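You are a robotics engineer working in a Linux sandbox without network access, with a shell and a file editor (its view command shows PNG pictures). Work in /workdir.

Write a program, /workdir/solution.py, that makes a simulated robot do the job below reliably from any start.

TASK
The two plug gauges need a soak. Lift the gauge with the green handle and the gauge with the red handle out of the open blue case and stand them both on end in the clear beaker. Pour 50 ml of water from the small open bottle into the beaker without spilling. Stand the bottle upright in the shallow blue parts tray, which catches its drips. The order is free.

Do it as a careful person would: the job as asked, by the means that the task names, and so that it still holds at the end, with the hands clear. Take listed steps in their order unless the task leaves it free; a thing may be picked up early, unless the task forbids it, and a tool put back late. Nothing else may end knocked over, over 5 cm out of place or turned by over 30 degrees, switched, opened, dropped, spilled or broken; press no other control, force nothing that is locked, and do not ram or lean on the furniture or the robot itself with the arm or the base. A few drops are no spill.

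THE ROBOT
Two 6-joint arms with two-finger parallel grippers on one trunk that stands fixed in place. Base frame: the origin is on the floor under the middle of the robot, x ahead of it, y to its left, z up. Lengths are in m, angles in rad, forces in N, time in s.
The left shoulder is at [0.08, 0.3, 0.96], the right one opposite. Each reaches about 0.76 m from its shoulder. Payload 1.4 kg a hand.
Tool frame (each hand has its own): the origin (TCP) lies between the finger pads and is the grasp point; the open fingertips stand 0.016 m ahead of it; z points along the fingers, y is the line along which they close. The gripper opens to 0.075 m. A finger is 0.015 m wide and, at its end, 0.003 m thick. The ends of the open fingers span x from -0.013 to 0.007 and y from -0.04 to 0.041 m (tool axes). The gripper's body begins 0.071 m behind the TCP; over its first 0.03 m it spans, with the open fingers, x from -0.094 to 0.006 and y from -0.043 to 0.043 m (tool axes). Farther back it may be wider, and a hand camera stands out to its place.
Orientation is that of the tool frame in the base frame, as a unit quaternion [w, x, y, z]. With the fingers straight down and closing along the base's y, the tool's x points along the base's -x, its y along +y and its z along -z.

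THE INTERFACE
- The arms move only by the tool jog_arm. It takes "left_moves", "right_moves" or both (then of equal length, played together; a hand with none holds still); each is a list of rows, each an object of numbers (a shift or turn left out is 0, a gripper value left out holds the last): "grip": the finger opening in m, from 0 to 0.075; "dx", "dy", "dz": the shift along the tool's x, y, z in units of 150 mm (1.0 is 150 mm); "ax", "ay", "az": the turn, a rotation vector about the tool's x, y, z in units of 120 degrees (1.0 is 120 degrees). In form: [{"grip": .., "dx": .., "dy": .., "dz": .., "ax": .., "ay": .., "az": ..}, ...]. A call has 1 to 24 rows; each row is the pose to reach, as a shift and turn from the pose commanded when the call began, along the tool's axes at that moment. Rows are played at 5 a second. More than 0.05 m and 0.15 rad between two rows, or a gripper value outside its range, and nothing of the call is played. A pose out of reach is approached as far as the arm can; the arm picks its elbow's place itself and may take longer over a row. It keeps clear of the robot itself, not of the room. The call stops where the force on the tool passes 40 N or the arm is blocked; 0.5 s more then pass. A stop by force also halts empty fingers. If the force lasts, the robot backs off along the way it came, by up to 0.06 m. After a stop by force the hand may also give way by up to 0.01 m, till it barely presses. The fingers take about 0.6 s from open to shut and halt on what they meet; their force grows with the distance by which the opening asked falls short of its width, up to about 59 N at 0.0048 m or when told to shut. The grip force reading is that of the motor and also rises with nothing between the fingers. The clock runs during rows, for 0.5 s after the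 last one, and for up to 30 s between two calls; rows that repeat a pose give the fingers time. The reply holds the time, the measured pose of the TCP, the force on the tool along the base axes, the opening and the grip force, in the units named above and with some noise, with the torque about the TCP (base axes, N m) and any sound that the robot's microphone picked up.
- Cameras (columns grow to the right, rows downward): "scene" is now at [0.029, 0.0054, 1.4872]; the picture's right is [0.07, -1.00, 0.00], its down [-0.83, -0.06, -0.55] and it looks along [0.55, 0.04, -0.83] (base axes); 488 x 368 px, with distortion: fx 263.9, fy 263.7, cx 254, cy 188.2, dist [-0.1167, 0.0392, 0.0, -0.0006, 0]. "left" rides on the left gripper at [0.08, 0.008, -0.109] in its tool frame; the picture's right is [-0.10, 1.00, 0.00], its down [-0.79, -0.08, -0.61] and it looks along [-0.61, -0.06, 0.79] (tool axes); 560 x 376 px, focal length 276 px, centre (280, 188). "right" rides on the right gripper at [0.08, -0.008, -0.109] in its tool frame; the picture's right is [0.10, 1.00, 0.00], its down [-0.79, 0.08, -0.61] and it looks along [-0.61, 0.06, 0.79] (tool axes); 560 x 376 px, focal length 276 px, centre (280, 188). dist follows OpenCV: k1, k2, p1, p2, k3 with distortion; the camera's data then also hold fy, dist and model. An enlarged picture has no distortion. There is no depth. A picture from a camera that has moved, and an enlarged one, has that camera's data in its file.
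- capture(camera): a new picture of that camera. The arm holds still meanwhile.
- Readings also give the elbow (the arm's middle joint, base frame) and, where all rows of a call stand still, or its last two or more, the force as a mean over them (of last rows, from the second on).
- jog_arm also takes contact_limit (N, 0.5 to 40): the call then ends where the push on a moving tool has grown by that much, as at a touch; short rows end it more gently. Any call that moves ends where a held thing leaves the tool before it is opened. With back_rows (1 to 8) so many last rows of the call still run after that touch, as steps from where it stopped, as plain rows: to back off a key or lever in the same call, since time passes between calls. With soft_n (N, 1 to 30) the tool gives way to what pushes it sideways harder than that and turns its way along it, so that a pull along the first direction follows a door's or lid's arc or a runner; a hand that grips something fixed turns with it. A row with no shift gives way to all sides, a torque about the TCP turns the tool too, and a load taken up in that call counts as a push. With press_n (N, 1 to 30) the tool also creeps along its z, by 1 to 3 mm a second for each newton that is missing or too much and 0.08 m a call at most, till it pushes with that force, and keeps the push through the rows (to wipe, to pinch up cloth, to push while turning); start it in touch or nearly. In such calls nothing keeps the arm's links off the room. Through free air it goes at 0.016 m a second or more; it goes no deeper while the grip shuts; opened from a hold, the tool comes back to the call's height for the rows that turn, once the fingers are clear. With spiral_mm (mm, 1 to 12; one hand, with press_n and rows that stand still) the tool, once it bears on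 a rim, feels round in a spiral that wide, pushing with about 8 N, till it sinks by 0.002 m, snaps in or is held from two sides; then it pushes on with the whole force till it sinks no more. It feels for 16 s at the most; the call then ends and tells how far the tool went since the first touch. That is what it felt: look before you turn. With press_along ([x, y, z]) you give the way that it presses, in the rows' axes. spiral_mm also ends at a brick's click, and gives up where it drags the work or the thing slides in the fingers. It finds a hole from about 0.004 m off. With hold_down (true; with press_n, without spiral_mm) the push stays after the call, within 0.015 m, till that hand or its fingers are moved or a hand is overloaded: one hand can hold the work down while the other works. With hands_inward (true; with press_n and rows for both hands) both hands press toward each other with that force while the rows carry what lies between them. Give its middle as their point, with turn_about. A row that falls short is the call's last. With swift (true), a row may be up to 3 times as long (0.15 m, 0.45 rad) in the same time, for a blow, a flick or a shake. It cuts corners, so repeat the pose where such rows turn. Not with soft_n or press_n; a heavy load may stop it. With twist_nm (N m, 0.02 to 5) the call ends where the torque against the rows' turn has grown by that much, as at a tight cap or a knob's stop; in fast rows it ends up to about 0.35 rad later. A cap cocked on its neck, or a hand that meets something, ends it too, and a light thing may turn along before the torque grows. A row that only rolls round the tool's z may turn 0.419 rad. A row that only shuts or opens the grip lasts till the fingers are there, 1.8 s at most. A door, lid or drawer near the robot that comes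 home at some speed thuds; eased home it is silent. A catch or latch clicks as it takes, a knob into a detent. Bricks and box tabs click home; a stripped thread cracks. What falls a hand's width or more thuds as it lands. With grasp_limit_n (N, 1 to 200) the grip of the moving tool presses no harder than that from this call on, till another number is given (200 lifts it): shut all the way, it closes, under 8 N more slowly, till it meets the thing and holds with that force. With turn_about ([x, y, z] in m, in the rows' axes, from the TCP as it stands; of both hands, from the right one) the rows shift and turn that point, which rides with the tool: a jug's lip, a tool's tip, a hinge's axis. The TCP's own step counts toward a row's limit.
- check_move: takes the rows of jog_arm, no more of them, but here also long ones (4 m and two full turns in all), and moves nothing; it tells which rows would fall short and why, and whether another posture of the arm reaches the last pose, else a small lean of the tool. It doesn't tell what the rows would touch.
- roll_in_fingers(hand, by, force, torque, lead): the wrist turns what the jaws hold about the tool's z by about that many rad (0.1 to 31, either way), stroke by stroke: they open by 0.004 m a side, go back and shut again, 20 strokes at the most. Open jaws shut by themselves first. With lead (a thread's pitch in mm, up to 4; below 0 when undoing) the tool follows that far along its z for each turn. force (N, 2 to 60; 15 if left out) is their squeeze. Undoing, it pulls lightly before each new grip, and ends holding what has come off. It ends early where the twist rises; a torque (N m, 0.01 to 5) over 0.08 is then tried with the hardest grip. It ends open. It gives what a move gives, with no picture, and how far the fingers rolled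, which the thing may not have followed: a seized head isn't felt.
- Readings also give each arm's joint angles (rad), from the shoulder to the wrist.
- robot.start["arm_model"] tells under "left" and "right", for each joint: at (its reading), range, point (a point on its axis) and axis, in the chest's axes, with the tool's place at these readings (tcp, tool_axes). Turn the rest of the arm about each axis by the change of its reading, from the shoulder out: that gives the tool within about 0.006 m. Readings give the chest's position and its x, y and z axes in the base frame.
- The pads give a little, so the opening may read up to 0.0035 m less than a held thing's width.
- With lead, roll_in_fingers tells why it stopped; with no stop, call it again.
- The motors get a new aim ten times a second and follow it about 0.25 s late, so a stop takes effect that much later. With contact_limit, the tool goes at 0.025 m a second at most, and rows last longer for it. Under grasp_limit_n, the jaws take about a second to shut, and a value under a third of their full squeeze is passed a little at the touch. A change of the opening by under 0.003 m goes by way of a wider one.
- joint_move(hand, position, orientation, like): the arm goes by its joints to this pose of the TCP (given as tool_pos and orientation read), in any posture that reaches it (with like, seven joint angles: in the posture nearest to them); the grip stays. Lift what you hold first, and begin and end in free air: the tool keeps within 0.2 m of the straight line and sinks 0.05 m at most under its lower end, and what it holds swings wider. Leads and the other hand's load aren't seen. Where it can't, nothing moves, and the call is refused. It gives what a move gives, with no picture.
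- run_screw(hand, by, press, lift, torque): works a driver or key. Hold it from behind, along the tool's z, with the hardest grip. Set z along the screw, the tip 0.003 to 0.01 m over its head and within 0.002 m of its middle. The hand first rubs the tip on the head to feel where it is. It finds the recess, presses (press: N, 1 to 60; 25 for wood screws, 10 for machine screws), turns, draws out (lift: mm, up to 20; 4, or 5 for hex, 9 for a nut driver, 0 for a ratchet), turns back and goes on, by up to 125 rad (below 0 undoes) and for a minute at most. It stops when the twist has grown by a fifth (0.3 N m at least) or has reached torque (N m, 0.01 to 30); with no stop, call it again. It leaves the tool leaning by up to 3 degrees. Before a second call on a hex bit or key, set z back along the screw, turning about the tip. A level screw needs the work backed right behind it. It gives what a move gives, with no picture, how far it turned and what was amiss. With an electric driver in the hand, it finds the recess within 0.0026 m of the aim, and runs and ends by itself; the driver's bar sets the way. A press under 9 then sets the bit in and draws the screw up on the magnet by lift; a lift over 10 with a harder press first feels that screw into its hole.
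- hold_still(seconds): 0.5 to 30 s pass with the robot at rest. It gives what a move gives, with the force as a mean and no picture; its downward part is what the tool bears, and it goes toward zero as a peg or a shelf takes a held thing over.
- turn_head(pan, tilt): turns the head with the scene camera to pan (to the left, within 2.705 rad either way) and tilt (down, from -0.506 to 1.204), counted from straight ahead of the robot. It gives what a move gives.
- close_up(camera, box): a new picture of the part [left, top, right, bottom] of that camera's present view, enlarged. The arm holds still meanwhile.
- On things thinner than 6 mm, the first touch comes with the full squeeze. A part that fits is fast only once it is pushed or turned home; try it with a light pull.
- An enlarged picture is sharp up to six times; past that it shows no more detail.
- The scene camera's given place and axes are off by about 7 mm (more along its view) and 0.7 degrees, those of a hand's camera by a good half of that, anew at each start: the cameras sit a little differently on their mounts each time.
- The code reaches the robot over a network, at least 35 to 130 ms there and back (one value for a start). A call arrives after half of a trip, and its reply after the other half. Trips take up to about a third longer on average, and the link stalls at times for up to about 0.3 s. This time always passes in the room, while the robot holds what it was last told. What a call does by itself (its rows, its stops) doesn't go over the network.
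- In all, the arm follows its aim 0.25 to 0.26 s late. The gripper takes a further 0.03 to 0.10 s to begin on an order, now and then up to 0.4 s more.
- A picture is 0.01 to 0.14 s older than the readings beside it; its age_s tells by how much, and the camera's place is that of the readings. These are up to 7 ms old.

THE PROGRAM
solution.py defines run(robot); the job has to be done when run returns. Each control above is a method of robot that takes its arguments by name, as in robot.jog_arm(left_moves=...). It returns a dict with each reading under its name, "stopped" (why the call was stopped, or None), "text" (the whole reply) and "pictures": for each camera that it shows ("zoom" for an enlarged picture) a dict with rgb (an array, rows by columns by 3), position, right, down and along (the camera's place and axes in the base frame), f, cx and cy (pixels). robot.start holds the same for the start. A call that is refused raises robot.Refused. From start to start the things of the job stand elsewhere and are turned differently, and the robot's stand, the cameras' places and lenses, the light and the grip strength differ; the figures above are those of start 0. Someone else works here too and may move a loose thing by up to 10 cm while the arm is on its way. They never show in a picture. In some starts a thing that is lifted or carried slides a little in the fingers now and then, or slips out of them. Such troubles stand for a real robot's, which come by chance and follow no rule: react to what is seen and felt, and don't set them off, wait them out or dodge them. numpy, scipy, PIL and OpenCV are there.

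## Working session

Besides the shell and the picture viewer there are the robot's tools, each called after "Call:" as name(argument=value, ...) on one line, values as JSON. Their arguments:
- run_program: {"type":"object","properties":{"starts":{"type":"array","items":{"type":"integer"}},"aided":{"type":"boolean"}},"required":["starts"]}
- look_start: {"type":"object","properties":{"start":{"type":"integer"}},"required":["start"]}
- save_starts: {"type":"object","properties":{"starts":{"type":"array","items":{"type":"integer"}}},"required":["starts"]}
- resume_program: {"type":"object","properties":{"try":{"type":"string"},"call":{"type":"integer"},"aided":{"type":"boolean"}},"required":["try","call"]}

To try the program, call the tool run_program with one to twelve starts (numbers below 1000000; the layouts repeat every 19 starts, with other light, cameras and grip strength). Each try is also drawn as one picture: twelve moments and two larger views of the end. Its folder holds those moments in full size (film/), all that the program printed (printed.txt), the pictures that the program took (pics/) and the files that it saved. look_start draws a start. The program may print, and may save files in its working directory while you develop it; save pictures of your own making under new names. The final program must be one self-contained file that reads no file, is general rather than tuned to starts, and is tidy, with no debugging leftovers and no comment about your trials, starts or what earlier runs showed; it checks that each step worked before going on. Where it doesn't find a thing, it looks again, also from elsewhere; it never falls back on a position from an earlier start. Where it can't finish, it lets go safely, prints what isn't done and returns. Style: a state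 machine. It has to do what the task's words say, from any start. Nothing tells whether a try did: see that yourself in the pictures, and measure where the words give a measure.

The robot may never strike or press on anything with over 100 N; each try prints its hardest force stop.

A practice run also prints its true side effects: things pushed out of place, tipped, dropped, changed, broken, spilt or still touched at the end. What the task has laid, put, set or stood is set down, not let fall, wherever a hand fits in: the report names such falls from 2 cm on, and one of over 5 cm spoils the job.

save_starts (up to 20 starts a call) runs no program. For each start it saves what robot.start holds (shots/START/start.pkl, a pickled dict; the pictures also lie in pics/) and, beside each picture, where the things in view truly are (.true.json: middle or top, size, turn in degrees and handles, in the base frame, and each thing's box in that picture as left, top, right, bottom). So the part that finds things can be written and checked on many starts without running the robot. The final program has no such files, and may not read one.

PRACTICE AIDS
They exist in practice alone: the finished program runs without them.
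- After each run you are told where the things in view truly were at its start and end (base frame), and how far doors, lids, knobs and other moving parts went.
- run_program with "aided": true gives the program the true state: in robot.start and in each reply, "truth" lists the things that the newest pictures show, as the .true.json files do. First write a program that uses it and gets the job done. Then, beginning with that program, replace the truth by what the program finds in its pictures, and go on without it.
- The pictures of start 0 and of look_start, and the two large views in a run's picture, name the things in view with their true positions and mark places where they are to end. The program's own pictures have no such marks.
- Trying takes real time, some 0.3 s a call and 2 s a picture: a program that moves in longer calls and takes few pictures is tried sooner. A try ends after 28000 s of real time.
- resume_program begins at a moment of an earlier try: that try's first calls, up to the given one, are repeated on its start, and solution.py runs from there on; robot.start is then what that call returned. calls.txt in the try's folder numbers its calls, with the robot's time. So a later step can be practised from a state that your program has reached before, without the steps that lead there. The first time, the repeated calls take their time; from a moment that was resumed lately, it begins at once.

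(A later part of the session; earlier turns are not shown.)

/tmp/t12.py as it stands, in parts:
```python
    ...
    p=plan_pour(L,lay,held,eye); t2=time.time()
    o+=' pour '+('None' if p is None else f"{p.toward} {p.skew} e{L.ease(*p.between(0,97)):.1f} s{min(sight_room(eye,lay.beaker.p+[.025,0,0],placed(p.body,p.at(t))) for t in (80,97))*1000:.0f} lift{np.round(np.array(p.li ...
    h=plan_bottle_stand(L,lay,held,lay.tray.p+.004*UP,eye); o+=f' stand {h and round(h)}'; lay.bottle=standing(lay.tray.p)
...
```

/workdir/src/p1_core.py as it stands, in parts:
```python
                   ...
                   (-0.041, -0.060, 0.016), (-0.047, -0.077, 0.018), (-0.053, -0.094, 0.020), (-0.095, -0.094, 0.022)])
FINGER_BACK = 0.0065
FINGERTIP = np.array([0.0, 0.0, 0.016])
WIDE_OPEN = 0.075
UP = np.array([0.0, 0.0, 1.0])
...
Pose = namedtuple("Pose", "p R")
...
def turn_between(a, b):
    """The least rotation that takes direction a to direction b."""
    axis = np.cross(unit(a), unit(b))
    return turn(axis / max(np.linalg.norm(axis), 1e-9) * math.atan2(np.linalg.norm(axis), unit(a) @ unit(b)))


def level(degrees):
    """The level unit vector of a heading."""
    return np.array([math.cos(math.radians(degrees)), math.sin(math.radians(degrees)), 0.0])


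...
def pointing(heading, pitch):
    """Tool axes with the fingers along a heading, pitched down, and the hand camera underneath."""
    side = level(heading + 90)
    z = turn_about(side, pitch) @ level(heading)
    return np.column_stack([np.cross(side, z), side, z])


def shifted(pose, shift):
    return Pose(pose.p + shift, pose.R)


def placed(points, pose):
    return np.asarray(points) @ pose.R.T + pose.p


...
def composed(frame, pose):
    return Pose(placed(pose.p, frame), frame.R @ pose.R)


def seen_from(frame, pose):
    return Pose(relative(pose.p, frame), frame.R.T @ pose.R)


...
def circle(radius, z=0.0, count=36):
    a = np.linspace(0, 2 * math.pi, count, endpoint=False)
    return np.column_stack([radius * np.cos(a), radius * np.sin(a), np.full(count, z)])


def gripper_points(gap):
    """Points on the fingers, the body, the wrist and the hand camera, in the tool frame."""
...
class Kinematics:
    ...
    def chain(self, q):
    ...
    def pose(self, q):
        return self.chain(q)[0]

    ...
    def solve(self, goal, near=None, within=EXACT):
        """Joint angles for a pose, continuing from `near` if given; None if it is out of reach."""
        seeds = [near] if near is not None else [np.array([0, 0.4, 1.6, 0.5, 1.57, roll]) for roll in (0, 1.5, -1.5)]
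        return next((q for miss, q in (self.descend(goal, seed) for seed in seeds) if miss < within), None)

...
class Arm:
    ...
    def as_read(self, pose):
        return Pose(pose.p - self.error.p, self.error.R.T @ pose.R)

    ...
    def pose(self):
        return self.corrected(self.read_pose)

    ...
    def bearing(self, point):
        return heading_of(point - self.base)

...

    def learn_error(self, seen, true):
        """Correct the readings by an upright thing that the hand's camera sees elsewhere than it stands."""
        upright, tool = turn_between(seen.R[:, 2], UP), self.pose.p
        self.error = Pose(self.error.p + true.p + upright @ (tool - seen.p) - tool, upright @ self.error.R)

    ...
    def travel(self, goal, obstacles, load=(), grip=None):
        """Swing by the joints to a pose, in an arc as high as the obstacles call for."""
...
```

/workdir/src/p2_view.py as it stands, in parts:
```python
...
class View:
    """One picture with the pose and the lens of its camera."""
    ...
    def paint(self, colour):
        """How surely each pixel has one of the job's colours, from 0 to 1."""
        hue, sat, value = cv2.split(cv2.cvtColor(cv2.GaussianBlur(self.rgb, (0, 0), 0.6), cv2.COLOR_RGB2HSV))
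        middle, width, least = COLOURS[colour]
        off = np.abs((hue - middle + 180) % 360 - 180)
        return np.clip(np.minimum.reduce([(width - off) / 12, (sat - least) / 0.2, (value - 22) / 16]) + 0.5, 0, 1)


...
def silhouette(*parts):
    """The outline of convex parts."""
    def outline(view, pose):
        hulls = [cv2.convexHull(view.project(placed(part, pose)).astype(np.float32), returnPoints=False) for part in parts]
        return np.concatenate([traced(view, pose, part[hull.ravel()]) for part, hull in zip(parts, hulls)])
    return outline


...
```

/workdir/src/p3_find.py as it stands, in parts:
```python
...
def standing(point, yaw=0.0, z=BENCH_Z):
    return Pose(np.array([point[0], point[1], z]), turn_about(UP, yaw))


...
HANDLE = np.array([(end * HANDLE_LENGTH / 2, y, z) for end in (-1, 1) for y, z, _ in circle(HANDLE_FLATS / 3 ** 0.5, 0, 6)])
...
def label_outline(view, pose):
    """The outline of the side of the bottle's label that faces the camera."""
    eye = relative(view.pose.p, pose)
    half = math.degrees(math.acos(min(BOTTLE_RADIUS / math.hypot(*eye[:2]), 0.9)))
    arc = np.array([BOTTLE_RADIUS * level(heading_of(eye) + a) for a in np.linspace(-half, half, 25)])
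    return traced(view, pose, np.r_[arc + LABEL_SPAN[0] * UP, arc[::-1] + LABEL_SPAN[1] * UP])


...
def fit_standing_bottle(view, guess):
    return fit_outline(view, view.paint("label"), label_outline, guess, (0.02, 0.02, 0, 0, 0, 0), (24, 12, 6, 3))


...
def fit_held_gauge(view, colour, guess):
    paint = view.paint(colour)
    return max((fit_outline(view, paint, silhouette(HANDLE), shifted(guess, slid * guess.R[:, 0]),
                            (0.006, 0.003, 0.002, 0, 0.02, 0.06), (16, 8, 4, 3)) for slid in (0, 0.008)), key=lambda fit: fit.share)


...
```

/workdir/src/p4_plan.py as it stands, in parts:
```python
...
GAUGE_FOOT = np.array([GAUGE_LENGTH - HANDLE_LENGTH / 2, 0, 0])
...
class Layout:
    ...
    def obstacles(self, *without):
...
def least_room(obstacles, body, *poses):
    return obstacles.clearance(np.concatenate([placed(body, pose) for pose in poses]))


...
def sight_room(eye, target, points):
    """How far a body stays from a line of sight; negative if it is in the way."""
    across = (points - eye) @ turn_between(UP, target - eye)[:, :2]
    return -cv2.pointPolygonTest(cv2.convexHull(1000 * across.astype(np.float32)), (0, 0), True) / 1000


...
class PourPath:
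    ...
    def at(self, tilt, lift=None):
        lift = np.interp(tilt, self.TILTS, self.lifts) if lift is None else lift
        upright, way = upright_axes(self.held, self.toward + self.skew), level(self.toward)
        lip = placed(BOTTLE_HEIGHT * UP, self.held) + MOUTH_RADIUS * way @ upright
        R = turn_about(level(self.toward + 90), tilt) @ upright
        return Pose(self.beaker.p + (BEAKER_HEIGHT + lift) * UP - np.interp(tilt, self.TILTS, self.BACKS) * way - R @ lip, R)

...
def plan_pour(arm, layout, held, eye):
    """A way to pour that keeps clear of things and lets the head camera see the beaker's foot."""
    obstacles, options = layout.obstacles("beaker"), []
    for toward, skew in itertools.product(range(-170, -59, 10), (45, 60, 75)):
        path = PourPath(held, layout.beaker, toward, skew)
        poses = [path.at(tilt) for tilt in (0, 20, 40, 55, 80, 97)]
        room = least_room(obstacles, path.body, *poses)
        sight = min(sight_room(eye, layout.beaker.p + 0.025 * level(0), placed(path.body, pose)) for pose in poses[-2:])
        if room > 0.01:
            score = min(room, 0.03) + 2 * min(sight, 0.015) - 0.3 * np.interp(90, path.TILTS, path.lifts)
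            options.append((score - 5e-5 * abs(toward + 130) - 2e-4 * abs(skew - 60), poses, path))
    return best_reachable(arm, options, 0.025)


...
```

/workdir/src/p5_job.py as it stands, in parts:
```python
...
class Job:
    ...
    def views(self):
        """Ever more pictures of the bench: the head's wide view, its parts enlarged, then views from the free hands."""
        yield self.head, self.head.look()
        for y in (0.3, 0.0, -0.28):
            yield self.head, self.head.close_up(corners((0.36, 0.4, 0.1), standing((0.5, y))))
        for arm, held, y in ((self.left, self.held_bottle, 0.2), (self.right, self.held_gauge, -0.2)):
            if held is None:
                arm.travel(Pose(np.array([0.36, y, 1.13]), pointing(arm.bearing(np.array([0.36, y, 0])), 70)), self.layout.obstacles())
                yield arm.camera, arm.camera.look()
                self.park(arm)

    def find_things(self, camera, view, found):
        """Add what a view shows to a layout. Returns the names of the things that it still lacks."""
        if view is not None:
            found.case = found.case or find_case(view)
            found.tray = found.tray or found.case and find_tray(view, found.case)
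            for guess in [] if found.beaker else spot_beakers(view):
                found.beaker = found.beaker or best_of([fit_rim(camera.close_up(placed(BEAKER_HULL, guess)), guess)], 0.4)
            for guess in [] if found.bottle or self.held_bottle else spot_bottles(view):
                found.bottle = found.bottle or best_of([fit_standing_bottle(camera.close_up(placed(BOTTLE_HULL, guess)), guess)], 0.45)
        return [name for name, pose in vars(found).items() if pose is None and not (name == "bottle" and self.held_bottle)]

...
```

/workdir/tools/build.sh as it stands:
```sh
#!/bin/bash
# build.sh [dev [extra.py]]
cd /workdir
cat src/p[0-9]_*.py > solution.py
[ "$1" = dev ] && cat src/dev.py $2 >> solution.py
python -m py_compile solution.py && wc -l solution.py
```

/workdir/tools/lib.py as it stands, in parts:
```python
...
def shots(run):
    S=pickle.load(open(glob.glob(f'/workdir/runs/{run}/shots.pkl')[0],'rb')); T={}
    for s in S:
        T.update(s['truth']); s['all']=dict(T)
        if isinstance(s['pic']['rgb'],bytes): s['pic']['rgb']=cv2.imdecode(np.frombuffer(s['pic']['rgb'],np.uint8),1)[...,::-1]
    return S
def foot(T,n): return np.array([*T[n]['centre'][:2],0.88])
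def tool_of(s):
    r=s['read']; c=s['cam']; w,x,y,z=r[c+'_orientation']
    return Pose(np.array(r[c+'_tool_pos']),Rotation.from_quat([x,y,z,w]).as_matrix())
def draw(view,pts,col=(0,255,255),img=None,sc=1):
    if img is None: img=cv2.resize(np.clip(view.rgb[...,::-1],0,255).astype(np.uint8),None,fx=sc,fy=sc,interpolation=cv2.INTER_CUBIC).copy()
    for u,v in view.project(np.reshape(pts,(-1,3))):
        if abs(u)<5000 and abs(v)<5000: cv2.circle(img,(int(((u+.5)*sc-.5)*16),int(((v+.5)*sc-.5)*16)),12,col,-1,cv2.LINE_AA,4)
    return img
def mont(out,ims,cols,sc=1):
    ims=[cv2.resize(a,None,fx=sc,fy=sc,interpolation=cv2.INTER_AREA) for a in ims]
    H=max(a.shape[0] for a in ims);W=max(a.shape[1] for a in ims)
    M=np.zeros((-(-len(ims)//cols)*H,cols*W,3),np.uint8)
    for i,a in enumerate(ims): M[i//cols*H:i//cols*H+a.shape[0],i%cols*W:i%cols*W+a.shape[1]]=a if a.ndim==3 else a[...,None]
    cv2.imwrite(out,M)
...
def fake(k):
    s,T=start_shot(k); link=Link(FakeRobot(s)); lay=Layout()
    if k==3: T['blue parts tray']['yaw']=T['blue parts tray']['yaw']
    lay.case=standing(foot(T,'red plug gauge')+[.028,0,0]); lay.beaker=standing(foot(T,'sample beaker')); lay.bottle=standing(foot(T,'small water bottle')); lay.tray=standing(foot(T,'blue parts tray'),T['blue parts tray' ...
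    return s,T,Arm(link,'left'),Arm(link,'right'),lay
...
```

```bash
cd /workdir; cut -c1-190 runs/009_start0/log.txt | sed -n '12,200p'
```

```text
[12 27s] fit_near_beaker 0.72 el 36
[12 27s] learn_error right [ 0.9 -3.3 -3.7] [-1.8  1.   0. ] scene off [ 0.3 -0.6  0. ]
[12 32s] == grip_bottle pour
[12 32s] plan_bottle_grip 17/24
[14 37s] fit_rim [ 0.5283 -0.0056] 0.53
[15 37s] fit_standing_bottle [0.5852 0.1749] 0.54
[16 37s] fit_near_bottle [17.6 -4.8 -2.8] [0.0606 0.049  0.997 ]
[17 42s] fit_near_bottle [-2.4 -5.6  8.6] [-0.0339  0.0194  0.9992]
[18 45s] fit_near_bottle [-0.4 -0.3  1.2] [-0.0443  0.0009  0.999 ]
[18 49s] set_gap left 0.0466 short [ 1.7 -0.3  3. ]
[19 49s] fit_held_bottle [-1.7 -2.4  4.9] 0.6deg 0.69 est-true [ 4.  -0.8  9.4] tilt 3.1 true tilt 0 foot 0.88
[20 51s] fit_held_bottle [ 0.1  0.4 -0.2] 0.6deg 0.68 est-true [ 3.4 -0.2  9.9] tilt 0.5 true tilt 3 foot 0.911
[21 52s] fit_held_bottle [ 0.5  0.3 -0.8] 0.3deg 0.71 est-true [ 3.1 -0.7  8.8] tilt 1.1 true tilt 4 foot 0.992
[21 52s] == tip_bottle pour
[21 52s] plan_pour -110 45 [170.  132.2  94.4  75.5  43.4  33.9  26.8  38.6]
[23 59s] fit_rim [ 0.5283 -0.0055] 0.53
[24 59s] fit_held_bottle [2.8 2.5 1.3] 2.0deg 0.70 est-true [ 1.3 -5.9  9.1] tilt 2.7 true tilt 2 foot 0.993
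[26 68s] fit_near_beaker 0.97 el 51
[26 68s] learn_error left [ 3.   1.6 -6.9] [2.2 2.6 0. ] scene off [ 0.3 -0.6  0. ]
[27 68s] fit_held_bottle [ 1.1  0.9 -2.3] 1.6deg 0.71 est-true [ 5.2 -3.5  1.2] tilt 54.8 true tilt 55 foot 0.948
[27 72s] == pour pour
[28 72s] fit_foot_ring [-0.2 -0. ] 0.90 ml before 0.0 tilt 70.1
[29 75s] fit_foot_ring [-0.2 -0. ] 0.90 ml before 0.0 tilt 72.0
[30 75s] fit_held_bottle [ 1.4  1.  -2.3] 0.6deg 0.75 est-true [ 3.4 -2.5  0.1] tilt 71.4 true tilt 71 foot 0.961
[31 78s] fit_foot_ring [-0.2 -0. ] 0.90 ml before 0.0 tilt 73.7
[32 78s] fit_held_bottle [ 1.1  0.9 -2.2] 0.9deg 0.74 est-true [ 3.1 -2.5  0.4] tilt 73.0 true tilt 73 foot 0.964
[33 81s] fit_foot_ring [-0.2 -0. ] 0.90 ml before 0.0 tilt 75.6
[34 81s] fit_held_bottle [ 1.3  0.7 -2.1] 0.5deg 0.74 est-true [ 3.3 -2.5  0.5] tilt 75.2 true tilt 75 foot 0.967
[35 84s] fit_foot_ring [-0.2 -0. ] 0.90 ml before 0.0 tilt 77.6
[36 84s] fit_held_bottle [ 2.   0.8 -1.9] 0.1deg 0.74 est-true [ 3.3 -1.4  0. ] tilt 77.7 true tilt 77 foot 0.972
[37 87s] fit_foot_ring [-0.2 -0. ] 0.90 ml before 0.0 tilt 79.6
[38 87s] fit_held_bottle [ 1.7  0.7 -2.1] 0.6deg 0.74 est-true [ 3.2 -2.1 -0.3] tilt 79.1 true tilt 79 foot 0.971
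[39 90s] fit_foot_ring [-0.2 -0. ] 0.90 ml before 0.0 tilt 81.6
[40 90s] fit_held_bottle [ 1.9  0.5 -2.2] 0.4deg 0.71 est-true [ 2.7 -1.6 -0.3] tilt 81.3 true tilt 81 foot 0.975
[41 93s] fit_foot_ring [-0.2 -0. ] 0.91 ml before 0.0 tilt 83.6
[42 93s] fit_held_bottle [ 2.2  0.8 -1.8] 0.0deg 0.72 est-true [ 2.8 -0.8 -0.5] tilt 83.6 true tilt 83 foot 0.977
[43 96s] fit_foot_ring [-0.2 -0.1] 0.88 ml before 0.0 tilt 85.6
[44 96s] fit_held_bottle [ 1.7  0.6 -2. ] 0.2deg 0.72 est-true [ 2.7 -1.5 -0.2] tilt 85.4 true tilt 85 foot 0.982
[45 99s] fit_foot_ring [0.7 0. ] 0.82 ml before 0.4 tilt 87.5
[46 101s] fit_foot_ring [1.  0.2] 0.82 ml before 11.7 tilt 87.5
[47 103s] fit_foot_ring [ 1.3 -0. ] 0.88 ml before 15.6 tilt 87.5
[48 104s] fit_foot_ring [ 1.4 -0. ] 0.88 ml before 19.4 tilt 87.6
[49 104s] fit_held_bottle [ 1.9  0.7 -2.1] 0.1deg 0.72 est-true [ 2.5 -0.8 -0.3] tilt 87.5 true tilt 87 foot 0.985
[50 107s] fit_foot_ring [ 1.9 -0.1] 0.83 ml before 20.3 tilt 89.0
[51 109s] fit_foot_ring [2. 0.] 0.88 ml before 26.8 tilt 89.0
[52 111s] fit_foot_ring [ 1.9 -0.1] 0.84 ml before 28.0 tilt 89.0
[53 111s] fit_held_bottle [ 1.7  0.4 -2.1] 0.3deg 0.71 est-true [ 1.9 -1.2 -0.1] tilt 88.7 true tilt 88 foot 0.988
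[54 114s] fit_foot_ring [ 2.3 -0.7] 0.83 ml before 26.8 tilt 90.8
[55 116s] fit_foot_ring [3.1 0.2] 0.63 ml before 32.5 tilt 90.8
[56 118s] fit_foot_ring [ 3.  -0.2] 0.95 ml before 41.6 tilt 90.8
[57 118s] fit_held_bottle [ 1.9  0.7 -2.1] 0.5deg 0.74 est-true [ 1.6 -0.5 -0.6] tilt 90.3 true tilt 90 foot 0.992
[58 121s] fit_foot_ring [ 3.5 -0.2] 0.96 ml before 40.3 tilt 91.5
[59 123s] fit_foot_ring [ 3.7 -0.2] 0.96 ml before 47.4 tilt 91.5
[59 123s] == right_bottle pour
[59 128s] == survey pour
[60 129s] fit_held_bottle [ 0.3  0.1 -0.2] 0.3deg 0.70 est-true [ 4.7 -1.7  1.3] tilt 1.2 true tilt 1 foot 1.004
[62 134s] fit_rim [ 0.5283 -0.0056] 0.54
[64 134s] fit_foot_ring [ 3.8 -0.2] 0.79 ml before 48.8 tilt 1.0
[64 134s] fit_rim [ 0.5283 -0.0056] 0.54
[64 134s] inspect_beaker ml 50.7 case [ 0.519 -0.155] tray [0.429 0.253] bottle None beaker [ 0.528 -0.006]
[64 134s] == stand_bottle stand the bottle
[66 140s] fit_rim [ 0.5283 -0.0056] 0.56
[67 140s] fit_held_bottle [ 0.4  0.5 -0.4] 1.3deg 0.65 est-true [5.1 0.6 0. ] tilt 1.0 true tilt 3 foot 1.005
[68 146s] fit_held_bottle [-1.6  1.5 -0.1] 3.6deg 0.60 est-true [6.6 0.7 2.2] tilt 3.7 true tilt 4 foot 0.917
[68 153s] lower_till_touch True at [0.4323 0.2514 0.9729] pressing [ 2.5 -0.3  4.4]
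[68 154s] set_gap left 0.0751 short [ 2.5 -0.7  4.2]
[68 156s] == survey stand the bottle
[70 163s] fit_rim [ 0.5283 -0.0056] 0.56
[71 163s] fit_standing_bottle [0.4269 0.2525] 0.44
[72 163s] fit_standing_bottle [0.4156 0.4191] 0.00
[74 163s] fit_standing_bottle [0.427  0.2524] 0.41
[75 163s] fit_standing_bottle [0.4168 0.4211] 0.00
[77 163s] fit_standing_bottle [0.427  0.2523] 0.41
[78 163s] SETBACK a pose is out of the left arm's reach
[78 163s] == recover look round
[78 168s] == survey look round
[80 169s] fit_rim [ 0.525 -0.003] 0.53
[81 169s] fit_standing_bottle [0.4236 0.2538] 0.35
[82 169s] fit_standing_bottle [0.4138 0.419 ] 0.00
[84 169s] fit_standing_bottle [0.4236 0.2537] 0.35
[85 169s] fit_standing_bottle [0.4143 0.4198] 0.00
[87 169s] SETBACK a pose is out of the left arm's reach
[87 169s] == recover look round
[87 174s] == survey look round
[89 176s] fit_rim [ 0.5317 -0.0071] 0.55
[90 176s] fit_standing_bottle [0.4306 0.2514] 0.41
[91 176s] fit_standing_bottle [0.4166 0.4223] 0.00
[93 176s] fit_standing_bottle [0.4306 0.2513] 0.42
[94 176s] fit_standing_bottle [0.4175 0.4227] 0.00
[96 176s] fit_standing_bottle [0.4306 0.2513] 0.42
[98 176s] fit_standing_bottle [0.4305 0.2517] 0.44
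[98 176s] SETBACK a pose is out of the left arm's reach
[98 176s] == recover look round
[98 181s] == survey look round
[100 182s] fit_rim [ 0.5283 -0.0057] 0.55
[101 182s] fit_standing_bottle [0.4268 0.2522] 0.40
[102 182s] fit_standing_bottle [0.4153 0.4194] 0.00
[104 182s] fit_standing_bottle [0.4268 0.2523] 0.41
[105 182s] fit_standing_bottle [0.4159 0.4214] 0.00
[107 182s] fit_standing_bottle [0.4268 0.2525] 0.44
[108 182s] SETBACK a pose is out of the left arm's reach
[108 182s] == recover look round
[108 187s] == survey look round
[110 189s] fit_rim [ 0.525  -0.0032] 0.53
[111 189s] fit_standing_bottle [0.4237 0.2535] 0.38
[112 189s] fit_standing_bottle [0.4141 0.4186] 0.00
[114 189s] fit_standing_bottle [0.4236 0.2534] 0.36
[115 189s] fit_standing_bottle [0.4138 0.4197] 0.00
[117 189s] SETBACK a pose is out of the left arm's reach
[117 189s] == finish look round
```

View /workdir/runs/009_start0/film.png

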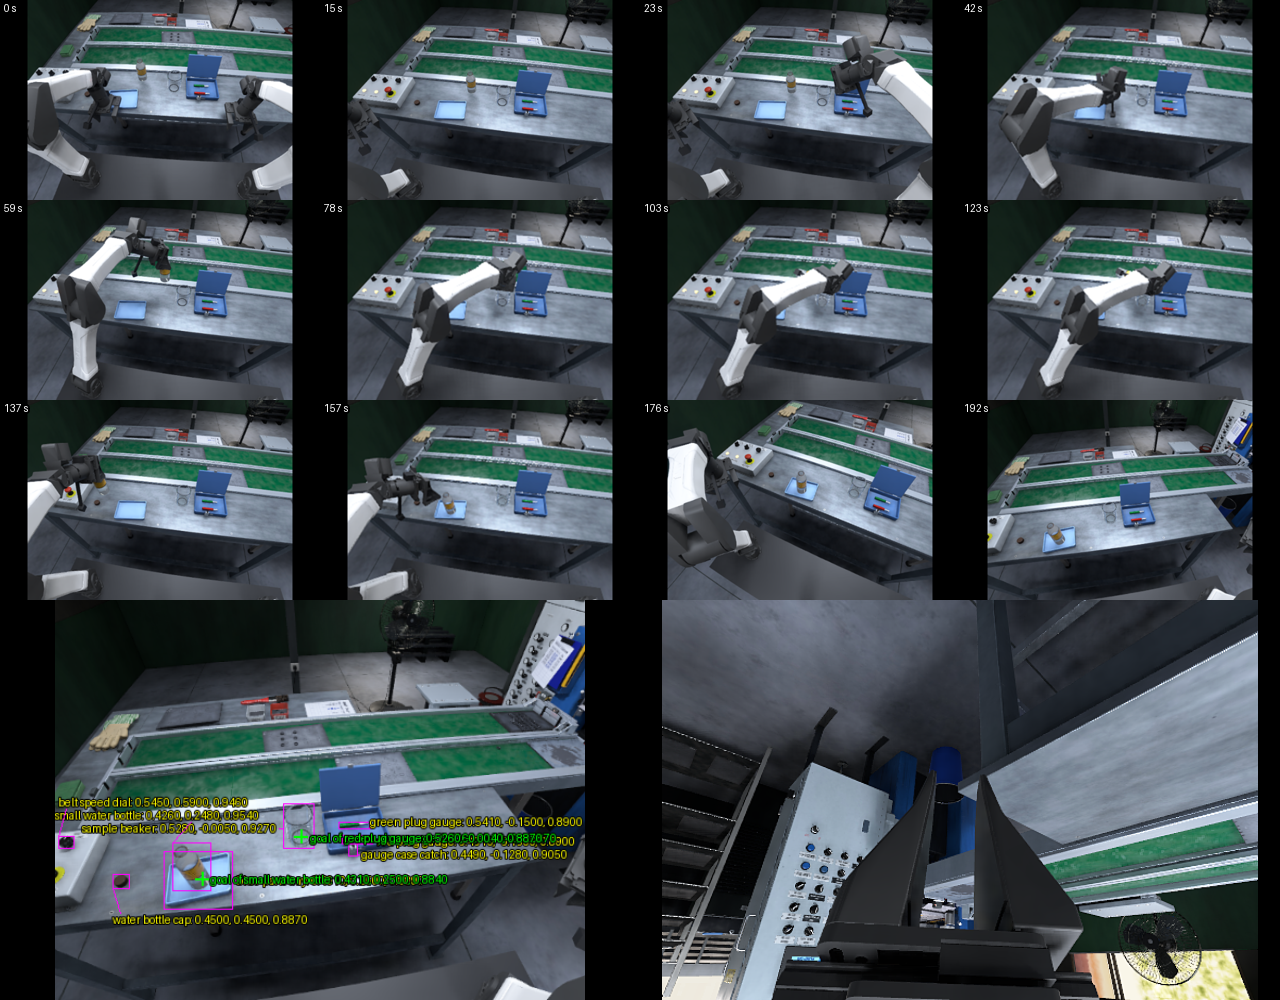

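```bash
cd /workdir; cat > /tmp/t21.py <<'E'
exec(open('/workdir/tools/lib.py').read())
S=shots('009_start0')
ims=[]
for i in (14,70,80):
    v=View(S[i]['pic']); T=S[i]['all']
    g=standing(foot(T,'small water bottle'))
    f=fit_standing_bottle(v,g); print(i,f.share,f.pose.p-g.p)
    ims+= [draw(v,placed(label_outline(v,f.pose)[:,:3],f.pose))]
for i in (14,70,80):
    v=View(S[i]['pic']); ims+=[(v.paint('label')*255).astype(np.uint8)]
for i in (27,54,63):
    v=View(S[i]['pic']); ims+=[draw(v,np.zeros((0,3)))]
mont('/workdir/view/a.png',ims,3,0.8)
E
python3 /tmp/t21.py
```

```text
14 0.5375 [0.0022 0.0019 0.    ]
70 0.4375 [0.0009 0.0045 0.    ]
80 0.35 [-0.0024  0.0058  0.    ]
```

View /workdir/view/a.png

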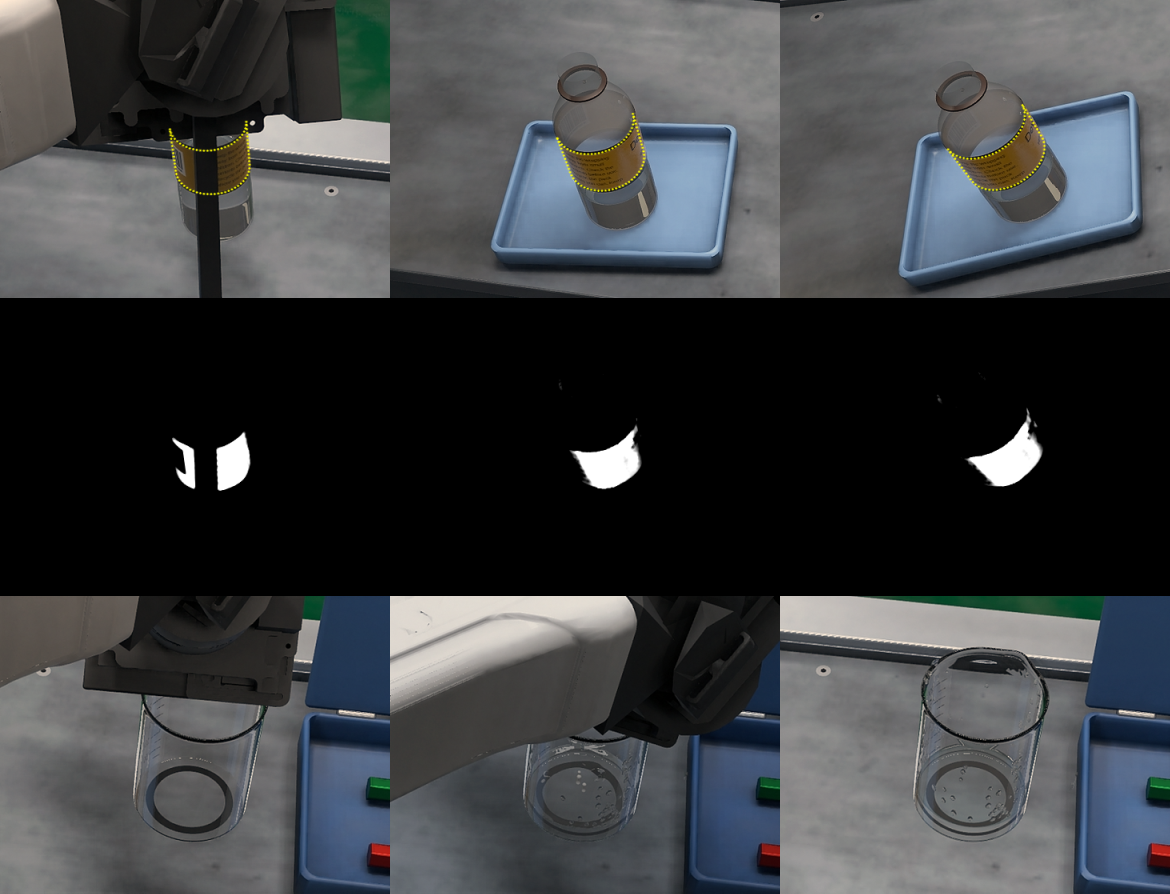

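```bash
cd /workdir; python3 - <<'E'
p='src/p5_job.py'; s=open(p).read()
s=s.replace("BOTTLE_HULL, guess)), guess)], 0.45)","BOTTLE_HULL, guess)), guess)], 0.25)")
s=s.replace('''            if held is None:
                arm.travel(Pose(np.array([0.36, y, 1.13]), pointing(arm.bearing(np.array([0.36, y, 0])), 70)), self.layout.obstacles())
''','''            if held is None:
                arm.travel(Pose(np.array([0.28, y, 1.03]), pointing(arm.bearing(np.array([0.28, y, 0])), 85)), self.layout.obstacles())
''')
open(p,'w').write(s)
p='src/p1_core.py'; s=open(p).read()
s=s.replace('''    def learn_error(self, seen, true):''','''    def forearm(self, pose):
        """Points round the forearm while the tool is at a pose; None if that is out of reach."""
        q = self.kinematics.solve(self.as_read(pose))
        if q is None:
            return None
        elbow, wrist = self.kinematics.chain(q)[2][2:4]
        ring = circle(FOREARM_RADIUS, 0, 12) @ turn_between(UP, wrist - elbow).T
        return np.r_[elbow + ring, wrist + ring]

    def learn_error(self, seen, true):''')
s=s.replace("FINGER_BACK = 0.0065\n","FINGER_BACK, FOREARM_RADIUS = 0.0065, 0.03\n")
open(p,'w').write(s)
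p='src/p4_plan.py'; s=open(p).read()
s=s.replace('''        room = least_room(obstacles, path.body, *poses)
        sight = min(sight_room(eye, layout.beaker.p + 0.025 * level(0), placed(path.body, pose)) for pose in poses[-2:])
        if room > 0.01:
''','''        room, forearm = least_room(obstacles, path.body, *poses), arm.forearm(path.at(90))
        if room > 0.01 and forearm is not None:
            parts = [forearm] + [placed(path.body, pose) for pose in poses[-2:]]
            sight = min(sight_room(eye, layout.beaker.p + 0.025 * level(0), part) for part in parts)
''')
open(p,'w').write(s)
E
cat > /tmp/t22.py <<'E'
exec(open('/workdir/tools/lib.py').read())
S=shots('009_start0'); s,T,L,A,lay=fake(0)
sh=S[54]; v=View(sh['pic']); sh['cam']='left'; tool=tool_of(sh)
fa=L.forearm(tool); line=np.concatenate([fa[:12]*t+fa[12:]*(1-t) for t in np.linspace(0,1,30)])
print(sight_room(v.pose.p,lay.beaker.p+[.025,0,0],fa),sight_room(v.pose.p,lay.beaker.p+[.025,0,0],placed(gripper_points(.047),tool)))
im=draw(v,line); im=draw(v,placed(gripper_points(.047),tool),(0,0,255),im)
cv2.imwrite('/workdir/view/a.png',im)
E
python3 /tmp/t22.py; sed -i 's/for t in (80,97))\*1000:.0f}/for t in (80,97))*1000:.0f} f{sight_room(eye,lay.beaker.p+[.025,0,0],L.forearm(p.at(90)))*1000:.0f}/' /tmp/t12.py; python3 /tmp/t12.py | cut -c1-100
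```

```text
0.014253524737645224 0.017295080982195347
 0 grip 16/24 r22 e1.0 pour -110 45 e1.0 s19 f25 lift[170 132  94  80  48  39  32  44] stand -38 sig
 1 grip -62/28 r17 e1.0 pour -90 45 e1.0 s12 f20 lift[170 132  94  81  49  39  37  49] stand -24 sig
 2 grip -56/24 r23 e1.0 pour -100 45 e1.0 s10 f19 lift[170 132  94  80  48  39  32  44] stand -28 si
 3 grip -31/24 r25 e1.0 pour -160 75 e1.0 s4 f124 lift[170 132  94  79  49  40  43  55] stand -51 si
 4 grip -57/24 r25 e1.0 pour -100 60 e1.0 s12 f10 lift[170 132  94  81  50  40  39  50] stand -42 si
 5 grip 12/24 r25 e1.0 pour -140 60 e1.0 s7 f94 lift[170 132  94  81  50  40  39  50] stand -40 sigh
 6 grip -29/24 r25 e1.0 pour -100 45 e1.0 s9 f13 lift[170 132  94  80  48  39  32  44] stand -39 sig
 7 grip -33/24 r25 e1.0 pour -100 45 e1.0 s19 f23 lift[170 132  94  80  48  39  32  44] stand -32 si
 8 grip -13/33 r29 e1.0 pour -100 45 e1.0 s5 f17 lift[170 132  94  81  47  39  44  55] stand -19 sig
 9 grip -19/24 r25 e1.0 pour -160 75 e1.0 s8 f128 lift[170 132  94  79  49  40  43  55] stand -46 si
10 grip 8/24 r25 e1.0 pour -100 45 e1.0 s26 f38 lift[170 132  94  80  48  39  32  44] stand -18 sigh
11 grip -10/24 r25 e1.0 pour -110 45 e1.0 s20 f24 lift[170 132  94  80  48  39  32  44] stand -35 si
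12 grip -30/24 r25 e1.0 pour -100 45 e1.0 s11 f18 lift[170 132  94  80  48  39  32  44] stand -30 si
13 grip -3/24 r25 e1.0 pour -100 45 e0.9 s30 f39 lift[170 132  94  80  48  39  32  44] stand -44 sig
14 grip -23/24 r25 e1.0 pour -110 45 e1.0 s16 f25 lift[170 132  94  80  48  39  32  44] stand -58 si
15 grip -10/24 r25 e1.0 pour -110 45 e1.0 s18 f28 lift[170 132  94  80  48  39  32  44] stand -44 si
16 grip -2/24 r25 e1.0 pour -110 45 e1.0 s23 f24 lift[170 132  94  80  48  39  32  44] stand -28 sig
17 grip -29/24 r25 e1.0 pour -110 45 e1.0 s21 f32 lift[170 132  94  80  48  39  32  44] stand -41 si
18 grip -15/28 r14 e1.0 pour -100 45 e1.0 s27 f27 lift[170 132  94  81  49  39  37  49] stand -23 si
```

View /workdir/view/a.png

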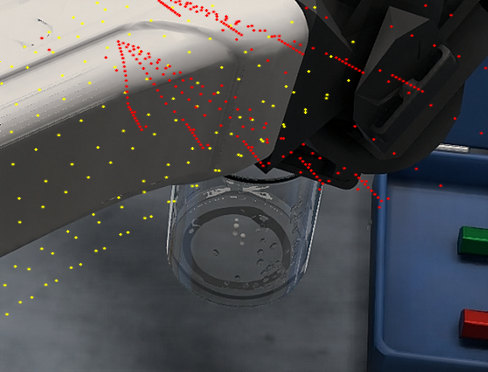

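```bash
cd /workdir; cat > src/x_gauges.py <<'E'
def DEV(j):
    j.setbacks['pour']=j.setbacks['stand the bottle']=99
E
tools/build.sh dev src/x_gauges.py; tail -4 solution.py
```

```text
1601 solution.py
    finally: pickle.dump(SHOTS,open('shots.pkl','wb')); LOG.flush()
def DEV(j): pass
def DEV(j):
    j.setbacks['pour']=j.setbacks['stand the bottle']=99
```

Call:
run_program(starts=[0], aided=true)

```text
start 0: the program ran to its end; ended at 246 s after 183 calls; force stops 0; side effects: none; picture: runs/010_start0/film.png
truly, at the start (base frame, m): green plug gauge middle [0.541, -0.15, 0.89], turned 180.0 degrees; sample beaker middle [0.528, -0.005, 0.927], turned 151.0 degrees; red plug gauge middle [0.491, -0.15, 0.89], turned 180.0 degrees; small water bottle middle [0.583, 0.173, 0.95], turned 91.0 degrees; parts tray top [0.429, 0.25, 0.884], turned 97.0 degrees; blue parts tray middle [0.429, 0.25, 0.889], turned 97.0 degrees; water bottle cap middle [0.45, 0.45, 0.887], turned -180.0 degrees; gauge case catch middle [0.449, -0.128, 0.905], slid to 0.022 (shut 0.0, open 0.022); blue gauge case middle [0.519, -0.15, 0.894], turned -180.0 degrees; gauge case lid middle [0.606, -0.151, 0.971], turned to 105.0 degrees (shut 0.0, open 105.0); belt speed dial middle [0.545, 0.59, 0.946], turned to 0.0 degrees (shut -90.0, open 90.0)
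truly, at the end (base frame, m): green plug gauge middle [0.539, -0.003, 0.923], turned 74.0 degrees; sample beaker middle [0.527, -0.01, 0.927], turned 151.0 degrees; red plug gauge middle [0.524, -0.009, 0.917], turned 142.0 degrees; small water bottle middle [0.583, 0.173, 0.95], turned 91.0 degrees; parts tray top [0.429, 0.25, 0.884], turned 97.0 degrees; water bottle cap middle [0.45, 0.45, 0.887], turned -180.0 degrees; belt emergency stop middle [0.455, 0.59, 0.961], slid to 0.0 (shut 0.0, open 0.008); blue parts tray middle [0.429, 0.25, 0.889], turned 97.0 degrees; belt speed dial middle [0.545, 0.59, 0.946], turned to 0.0 degrees (shut -90.0, open 90.0); right lane switch middle [0.545, 0.685, 0.943], turned to 0.0 degrees (shut -45.0, open 45.0); gauge case catch middle [0.451, -0.128, 0.905], slid to 0.022 (shut 0.0, open 0.022)
truly, parts that move: gauge case catch slides from 0 (shut) to 22 (open) mm: 22 at the start, 22 to 22 on the way, 22 at the end; gauge case lid turns from 0 (shut) to 105 (open) degrees: 105 at the start, 105 to 105 on the way, 105 at the end; belt speed dial turns from -90 (shut) to 90 (open) degrees: 0 at the start, 0 to 0 on the way, 0 at the end; belt emergency stop slides from 0 (shut) to 8 (open) mm: 0 at the start, 0 to 0 on the way, 0 at the end; right lane switch turns from -45 (shut) to 45 (open) degrees: 0 at the start, 0 to 0 on the way, 0 at the end
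0 ml are in the beaker. Not done: pour, stand the bottle
```

```bash
cd /workdir; cut -c1-200 runs/010_start0/log.txt | sed -n '12,200p' | grep -v "fit_rim\|fit_foot_ring\|fit_standing_bottle"
```

```text
[12 28s] fit_near_beaker 0.72 el 36
[12 28s] learn_error right [ 1.4 -3.1 -4. ] [-1.8  1.   0. ] scene off [ 0.3 -0.6  0. ]
[12 33s] == seek_gauge stand the red gauge
[14 33s] == grip_gauge stand the red gauge
[18 43s] fit_near_gauge [-12.4  12.8   8.7] -90.5
[19 46s] fit_near_gauge [ 0.1 -0.3 -0.3] -90.2
[19 54s] lower_till_touch True at [ 0.4939 -0.1376  0.9014] pressing [0.7 1.8 4.6]
[19 56s] set_gap right 0.0141 short [3.8 2.3 4.9]
[20 57s] fit_held_gauge [-0.  -0.8  0.1] 12.4deg 0.72 end [31.2  0.1 10.8] slant 0 est-true [-1.   6.2 -0.5] lean 77 true tilt 29 foot 0.912
[20 57s] == lay_gauge stand the red gauge
[21 67s] fit_held_gauge [ 2.7 -5.1  0.7] 7.0deg 0.84 end [28.3 -0.6 19.4] slant -7 est-true [ 2.1 -1.2 -3.9] lean 98 true tilt 26 foot 1.001
[24 76s] lower_till_touch True at [ 0.4424 -0.3259  0.9039] pressing [2.  1.  2.9]
[24 78s] set_gap right 0.029 short [1.4 0.9 0.4]
[24 79s] == grip_gauge stand the red gauge
[25 90s] fit_near_gauge [-1.8 -0.  -6.7] 79.2
[25 98s] lower_till_touch True at [ 0.4335 -0.353   0.8946] pressing [-1.8  0.9  5.1]
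[25 100s] set_gap right 0.0139 short [0.6 1.  5. ]
[26 102s] fit_held_gauge [0.9 2.6 0.6] 27.8deg 0.91 end [ 6.8  0.2 -4.4] slant 56 est-true [-1.   1.7 -1.8] lean 63 true tilt 30 foot 0.91
[26 102s] == stand_gauge stand the red gauge
[26 102s] plan_gauge_stand 77/47 room 6.0 off [ 6.   3.  88.5]
[30 117s] fit_held_gauge [-2.1  0.9 -1.4] 1.8deg 0.86 end [ 7.2 -1.5 -7.1] slant 58 est-true [-0.5 -3.  -0.7] lean 23 true tilt 87 foot 0.998
[30 127s] set_gap right 0.0211 short [ 1.4  0.6 -4.2]
[30 130s] == survey stand the red gauge
[35 138s] find_standing_gauge red foot [ -5.4 -27.5   5. ] top [ 6.7 25.1 64.1] lean 42 est-true [ 3.7 -2.2 -2.5] true tilt 59 foot 0.881
[35 138s] inspect_beaker ml 0.0 case [ 0.524 -0.155] tray [0.429 0.252] bottle [0.585 0.175] beaker [ 0.528 -0.006]
[35 138s] == seek_gauge stand the green gauge
[37 138s] == grip_gauge stand the green gauge
[41 152s] fit_near_gauge [-16.   10.1  10.7] -89.8
[42 156s] fit_near_gauge [ 0.3 -0.2  5.2] -89.5
[42 161s] lower_till_touch True at [ 0.5434 -0.1403  0.906 ] pressing [-0.9  0.   4.1]
[42 162s] set_gap right 0.0133 short [-1.1 -0.3  2.7]
[43 164s] fit_held_gauge [-1.6 -9.1 -1.1] 2.8deg 0.78 end [31.5  1.1 17. ] slant 3 est-true [ 4.   2.1 -2.4] lean 87 true tilt 29 foot 0.904
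[43 164s] == lay_gauge stand the green gauge
[44 173s] fit_held_gauge [ 1.8 -4.1  1. ] 3.1deg 0.74 end [30.   0.3 22.7] slant -0 est-true [ 3.   2.3 -8.3] lean 94 true tilt 9 foot 1.009
[47 184s] lower_till_touch True at [ 0.4397 -0.3272  0.9002] pressing [-1.8  0.4  0.7]
[47 187s] set_gap right 0.0293 short [-1.7  0.7 -0.9]
[47 188s] == grip_gauge stand the green gauge
[48 197s] fit_near_gauge [ 1.7 -3.8 -8.2] 81.5
[48 206s] lower_till_touch True at [ 0.4359 -0.3589  0.8942] pressing [-0.2 -0.   4.7]
[48 207s] set_gap right 0.0139 short [-0.3 -0.2  4.7]
[49 209s] fit_held_gauge [ 3.3 -1.3  0.3] 22.3deg 0.93 end [5.  0.2 1.7] slant 50 est-true [-1.9  1.6 -5.2] lean 68 true tilt 31 foot 0.91
[49 209s] == stand_gauge stand the green gauge
[49 209s] plan_gauge_stand 17/38 room 3.9 off [ 8.  -6.  91.1]
[53 224s] fit_held_gauge [-1.6  0.9 -0.6] 1.6deg 0.60 end [ 5.3 -0.6 -0.6] slant 52 est-true [ 2.5 -1.   3.6] lean 14 true tilt 83 foot 0.987
[53 233s] set_gap right 0.0207 short [-0.9 -0.8 -0.7]
[53 236s] == survey stand the green gauge
[58 243s] find_standing_gauge red foot [ -5.4 -27.5   5. ] top [ 6.7 25.1 64.1] lean 42 est-true [ 3.7 -2.2 -2.5] true tilt 59 foot 0.881
[58 243s] find_standing_gauge green foot [27.3 -6.1  5. ] top [20.6 15.8 81.6] lean 17 est-true [12.  -2.1  0.3] true tilt 92 foot 0.883
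[58 243s] inspect_beaker ml 0.0 case [ 0.527 -0.155] tray [0.429 0.253] bottle [0.585 0.175] beaker [ 0.528 -0.011]
[58 243s] == finish look round
```

View /workdir/runs/010_start0/film.png

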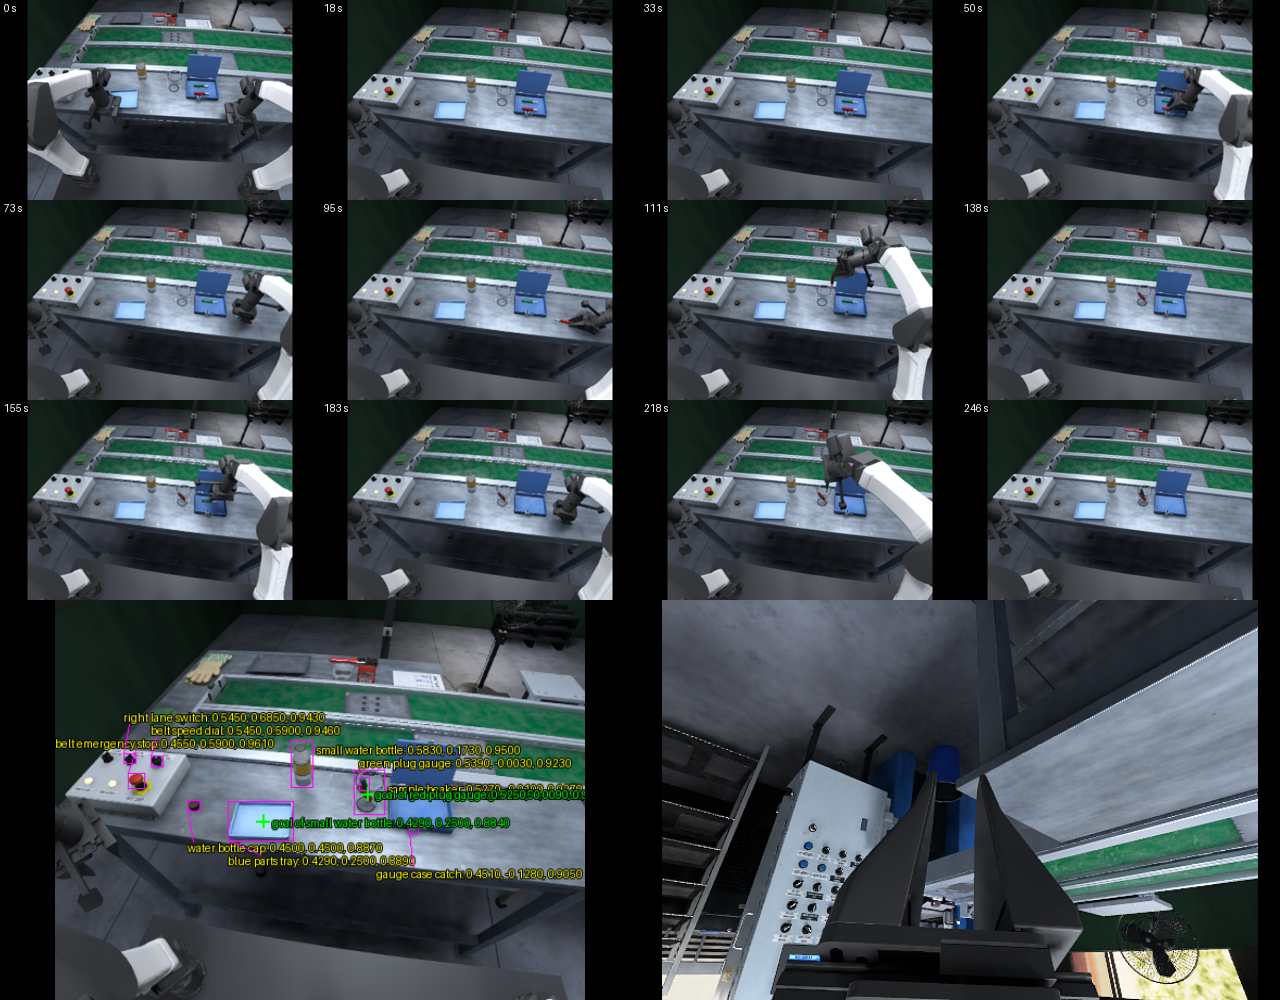

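```bash
cd /workdir; cat > /tmp/t23.py <<'E'
exec(open('/workdir/tools/lib.py').read())
S=shots('010_start0')
def hv(s):
    v=View(s['pic']); tool=tool_of(s); err=Pose(*s['error']); true=Pose(tool.p+err.p,err.R@tool.R)
    v.pose=composed(true,shifted(seen_from(tool,v.pose),s['misfit'])); return v,true
ims=[]
for i in (19,20,25,29,42,43,48,52):
    s=S[i]; v,tool=hv(s); g=composed(tool,Pose(*s['hg'])); f=fit_held_gauge(v,s['colour'],g)
    t=s['all'][s['colour']+' plug gauge']; print(i,t)
    o=silhouette(HANDLE)
    im=draw(v,placed(o(v,g)[::2,:3],g),(255,255,0),sc=2); im=draw(v,placed(o(v,f.pose)[::2,:3],f.pose),(0,255,255),im,sc=2)
    im=draw(v,placed([GAUGE_FOOT],g),(255,255,0),im,sc=2);im=draw(v,placed([GAUGE_FOOT],f.pose),(0,255,255),im,sc=2)
    ims.append(im[250:752,400:720])
mont('/workdir/view/a.png',ims,4,1)
E
python3 /tmp/t23.py | cut -c1-330
```

```text
19 {'name': 'red plug gauge', 'centre': [0.495, -0.15, 0.922], 'size': [0.013, 0.08, 0.015], 'yaw': -180.0, 'tilt': 29, 'foot_top_z': [0.912, 0.932]}
20 {'name': 'red plug gauge', 'centre': [0.446, -0.313, 1.02], 'size': [0.013, 0.08, 0.015], 'yaw': -2.0, 'tilt': 26, 'foot_top_z': [1.001, 1.039]}
25 {'name': 'red plug gauge', 'centre': [0.444, -0.316, 0.92], 'size': [0.013, 0.08, 0.015], 'yaw': -12.0, 'tilt': 30, 'foot_top_z': [0.91, 0.93]}
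29 {'name': 'red plug gauge', 'centre': [0.527, -0.018, 1.039], 'size': [0.013, 0.08, 0.015], 'yaw': 138.0, 'tilt': 87, 'foot_top_z': [0.998, 1.079]}
42 {'name': 'green plug gauge', 'centre': [0.544, -0.15, 0.914], 'size': [0.013, 0.08, 0.015], 'yaw': -179.0, 'tilt': 29, 'foot_top_z': [0.904, 0.924]}
43 {'name': 'green plug gauge', 'centre': [0.442, -0.318, 1.021], 'size': [0.013, 0.08, 0.015], 'yaw': -9.0, 'tilt': 9, 'foot_top_z': [1.009, 1.033]}
48 {'name': 'green plug gauge', 'centre': [0.444, -0.32, 0.92], 'size': [0.013, 0.08, 0.015], 'yaw': -8.0, 'tilt': 31, 'foot_top_z': [0.91, 0.93]}
52 {'name': 'green plug gauge', 'centre': [0.516, -0.007, 1.028], 'size': [0.013, 0.08, 0.015], 'yaw': 79.0, 'tilt': 83, 'foot_top_z': [0.987, 1.069]}
```

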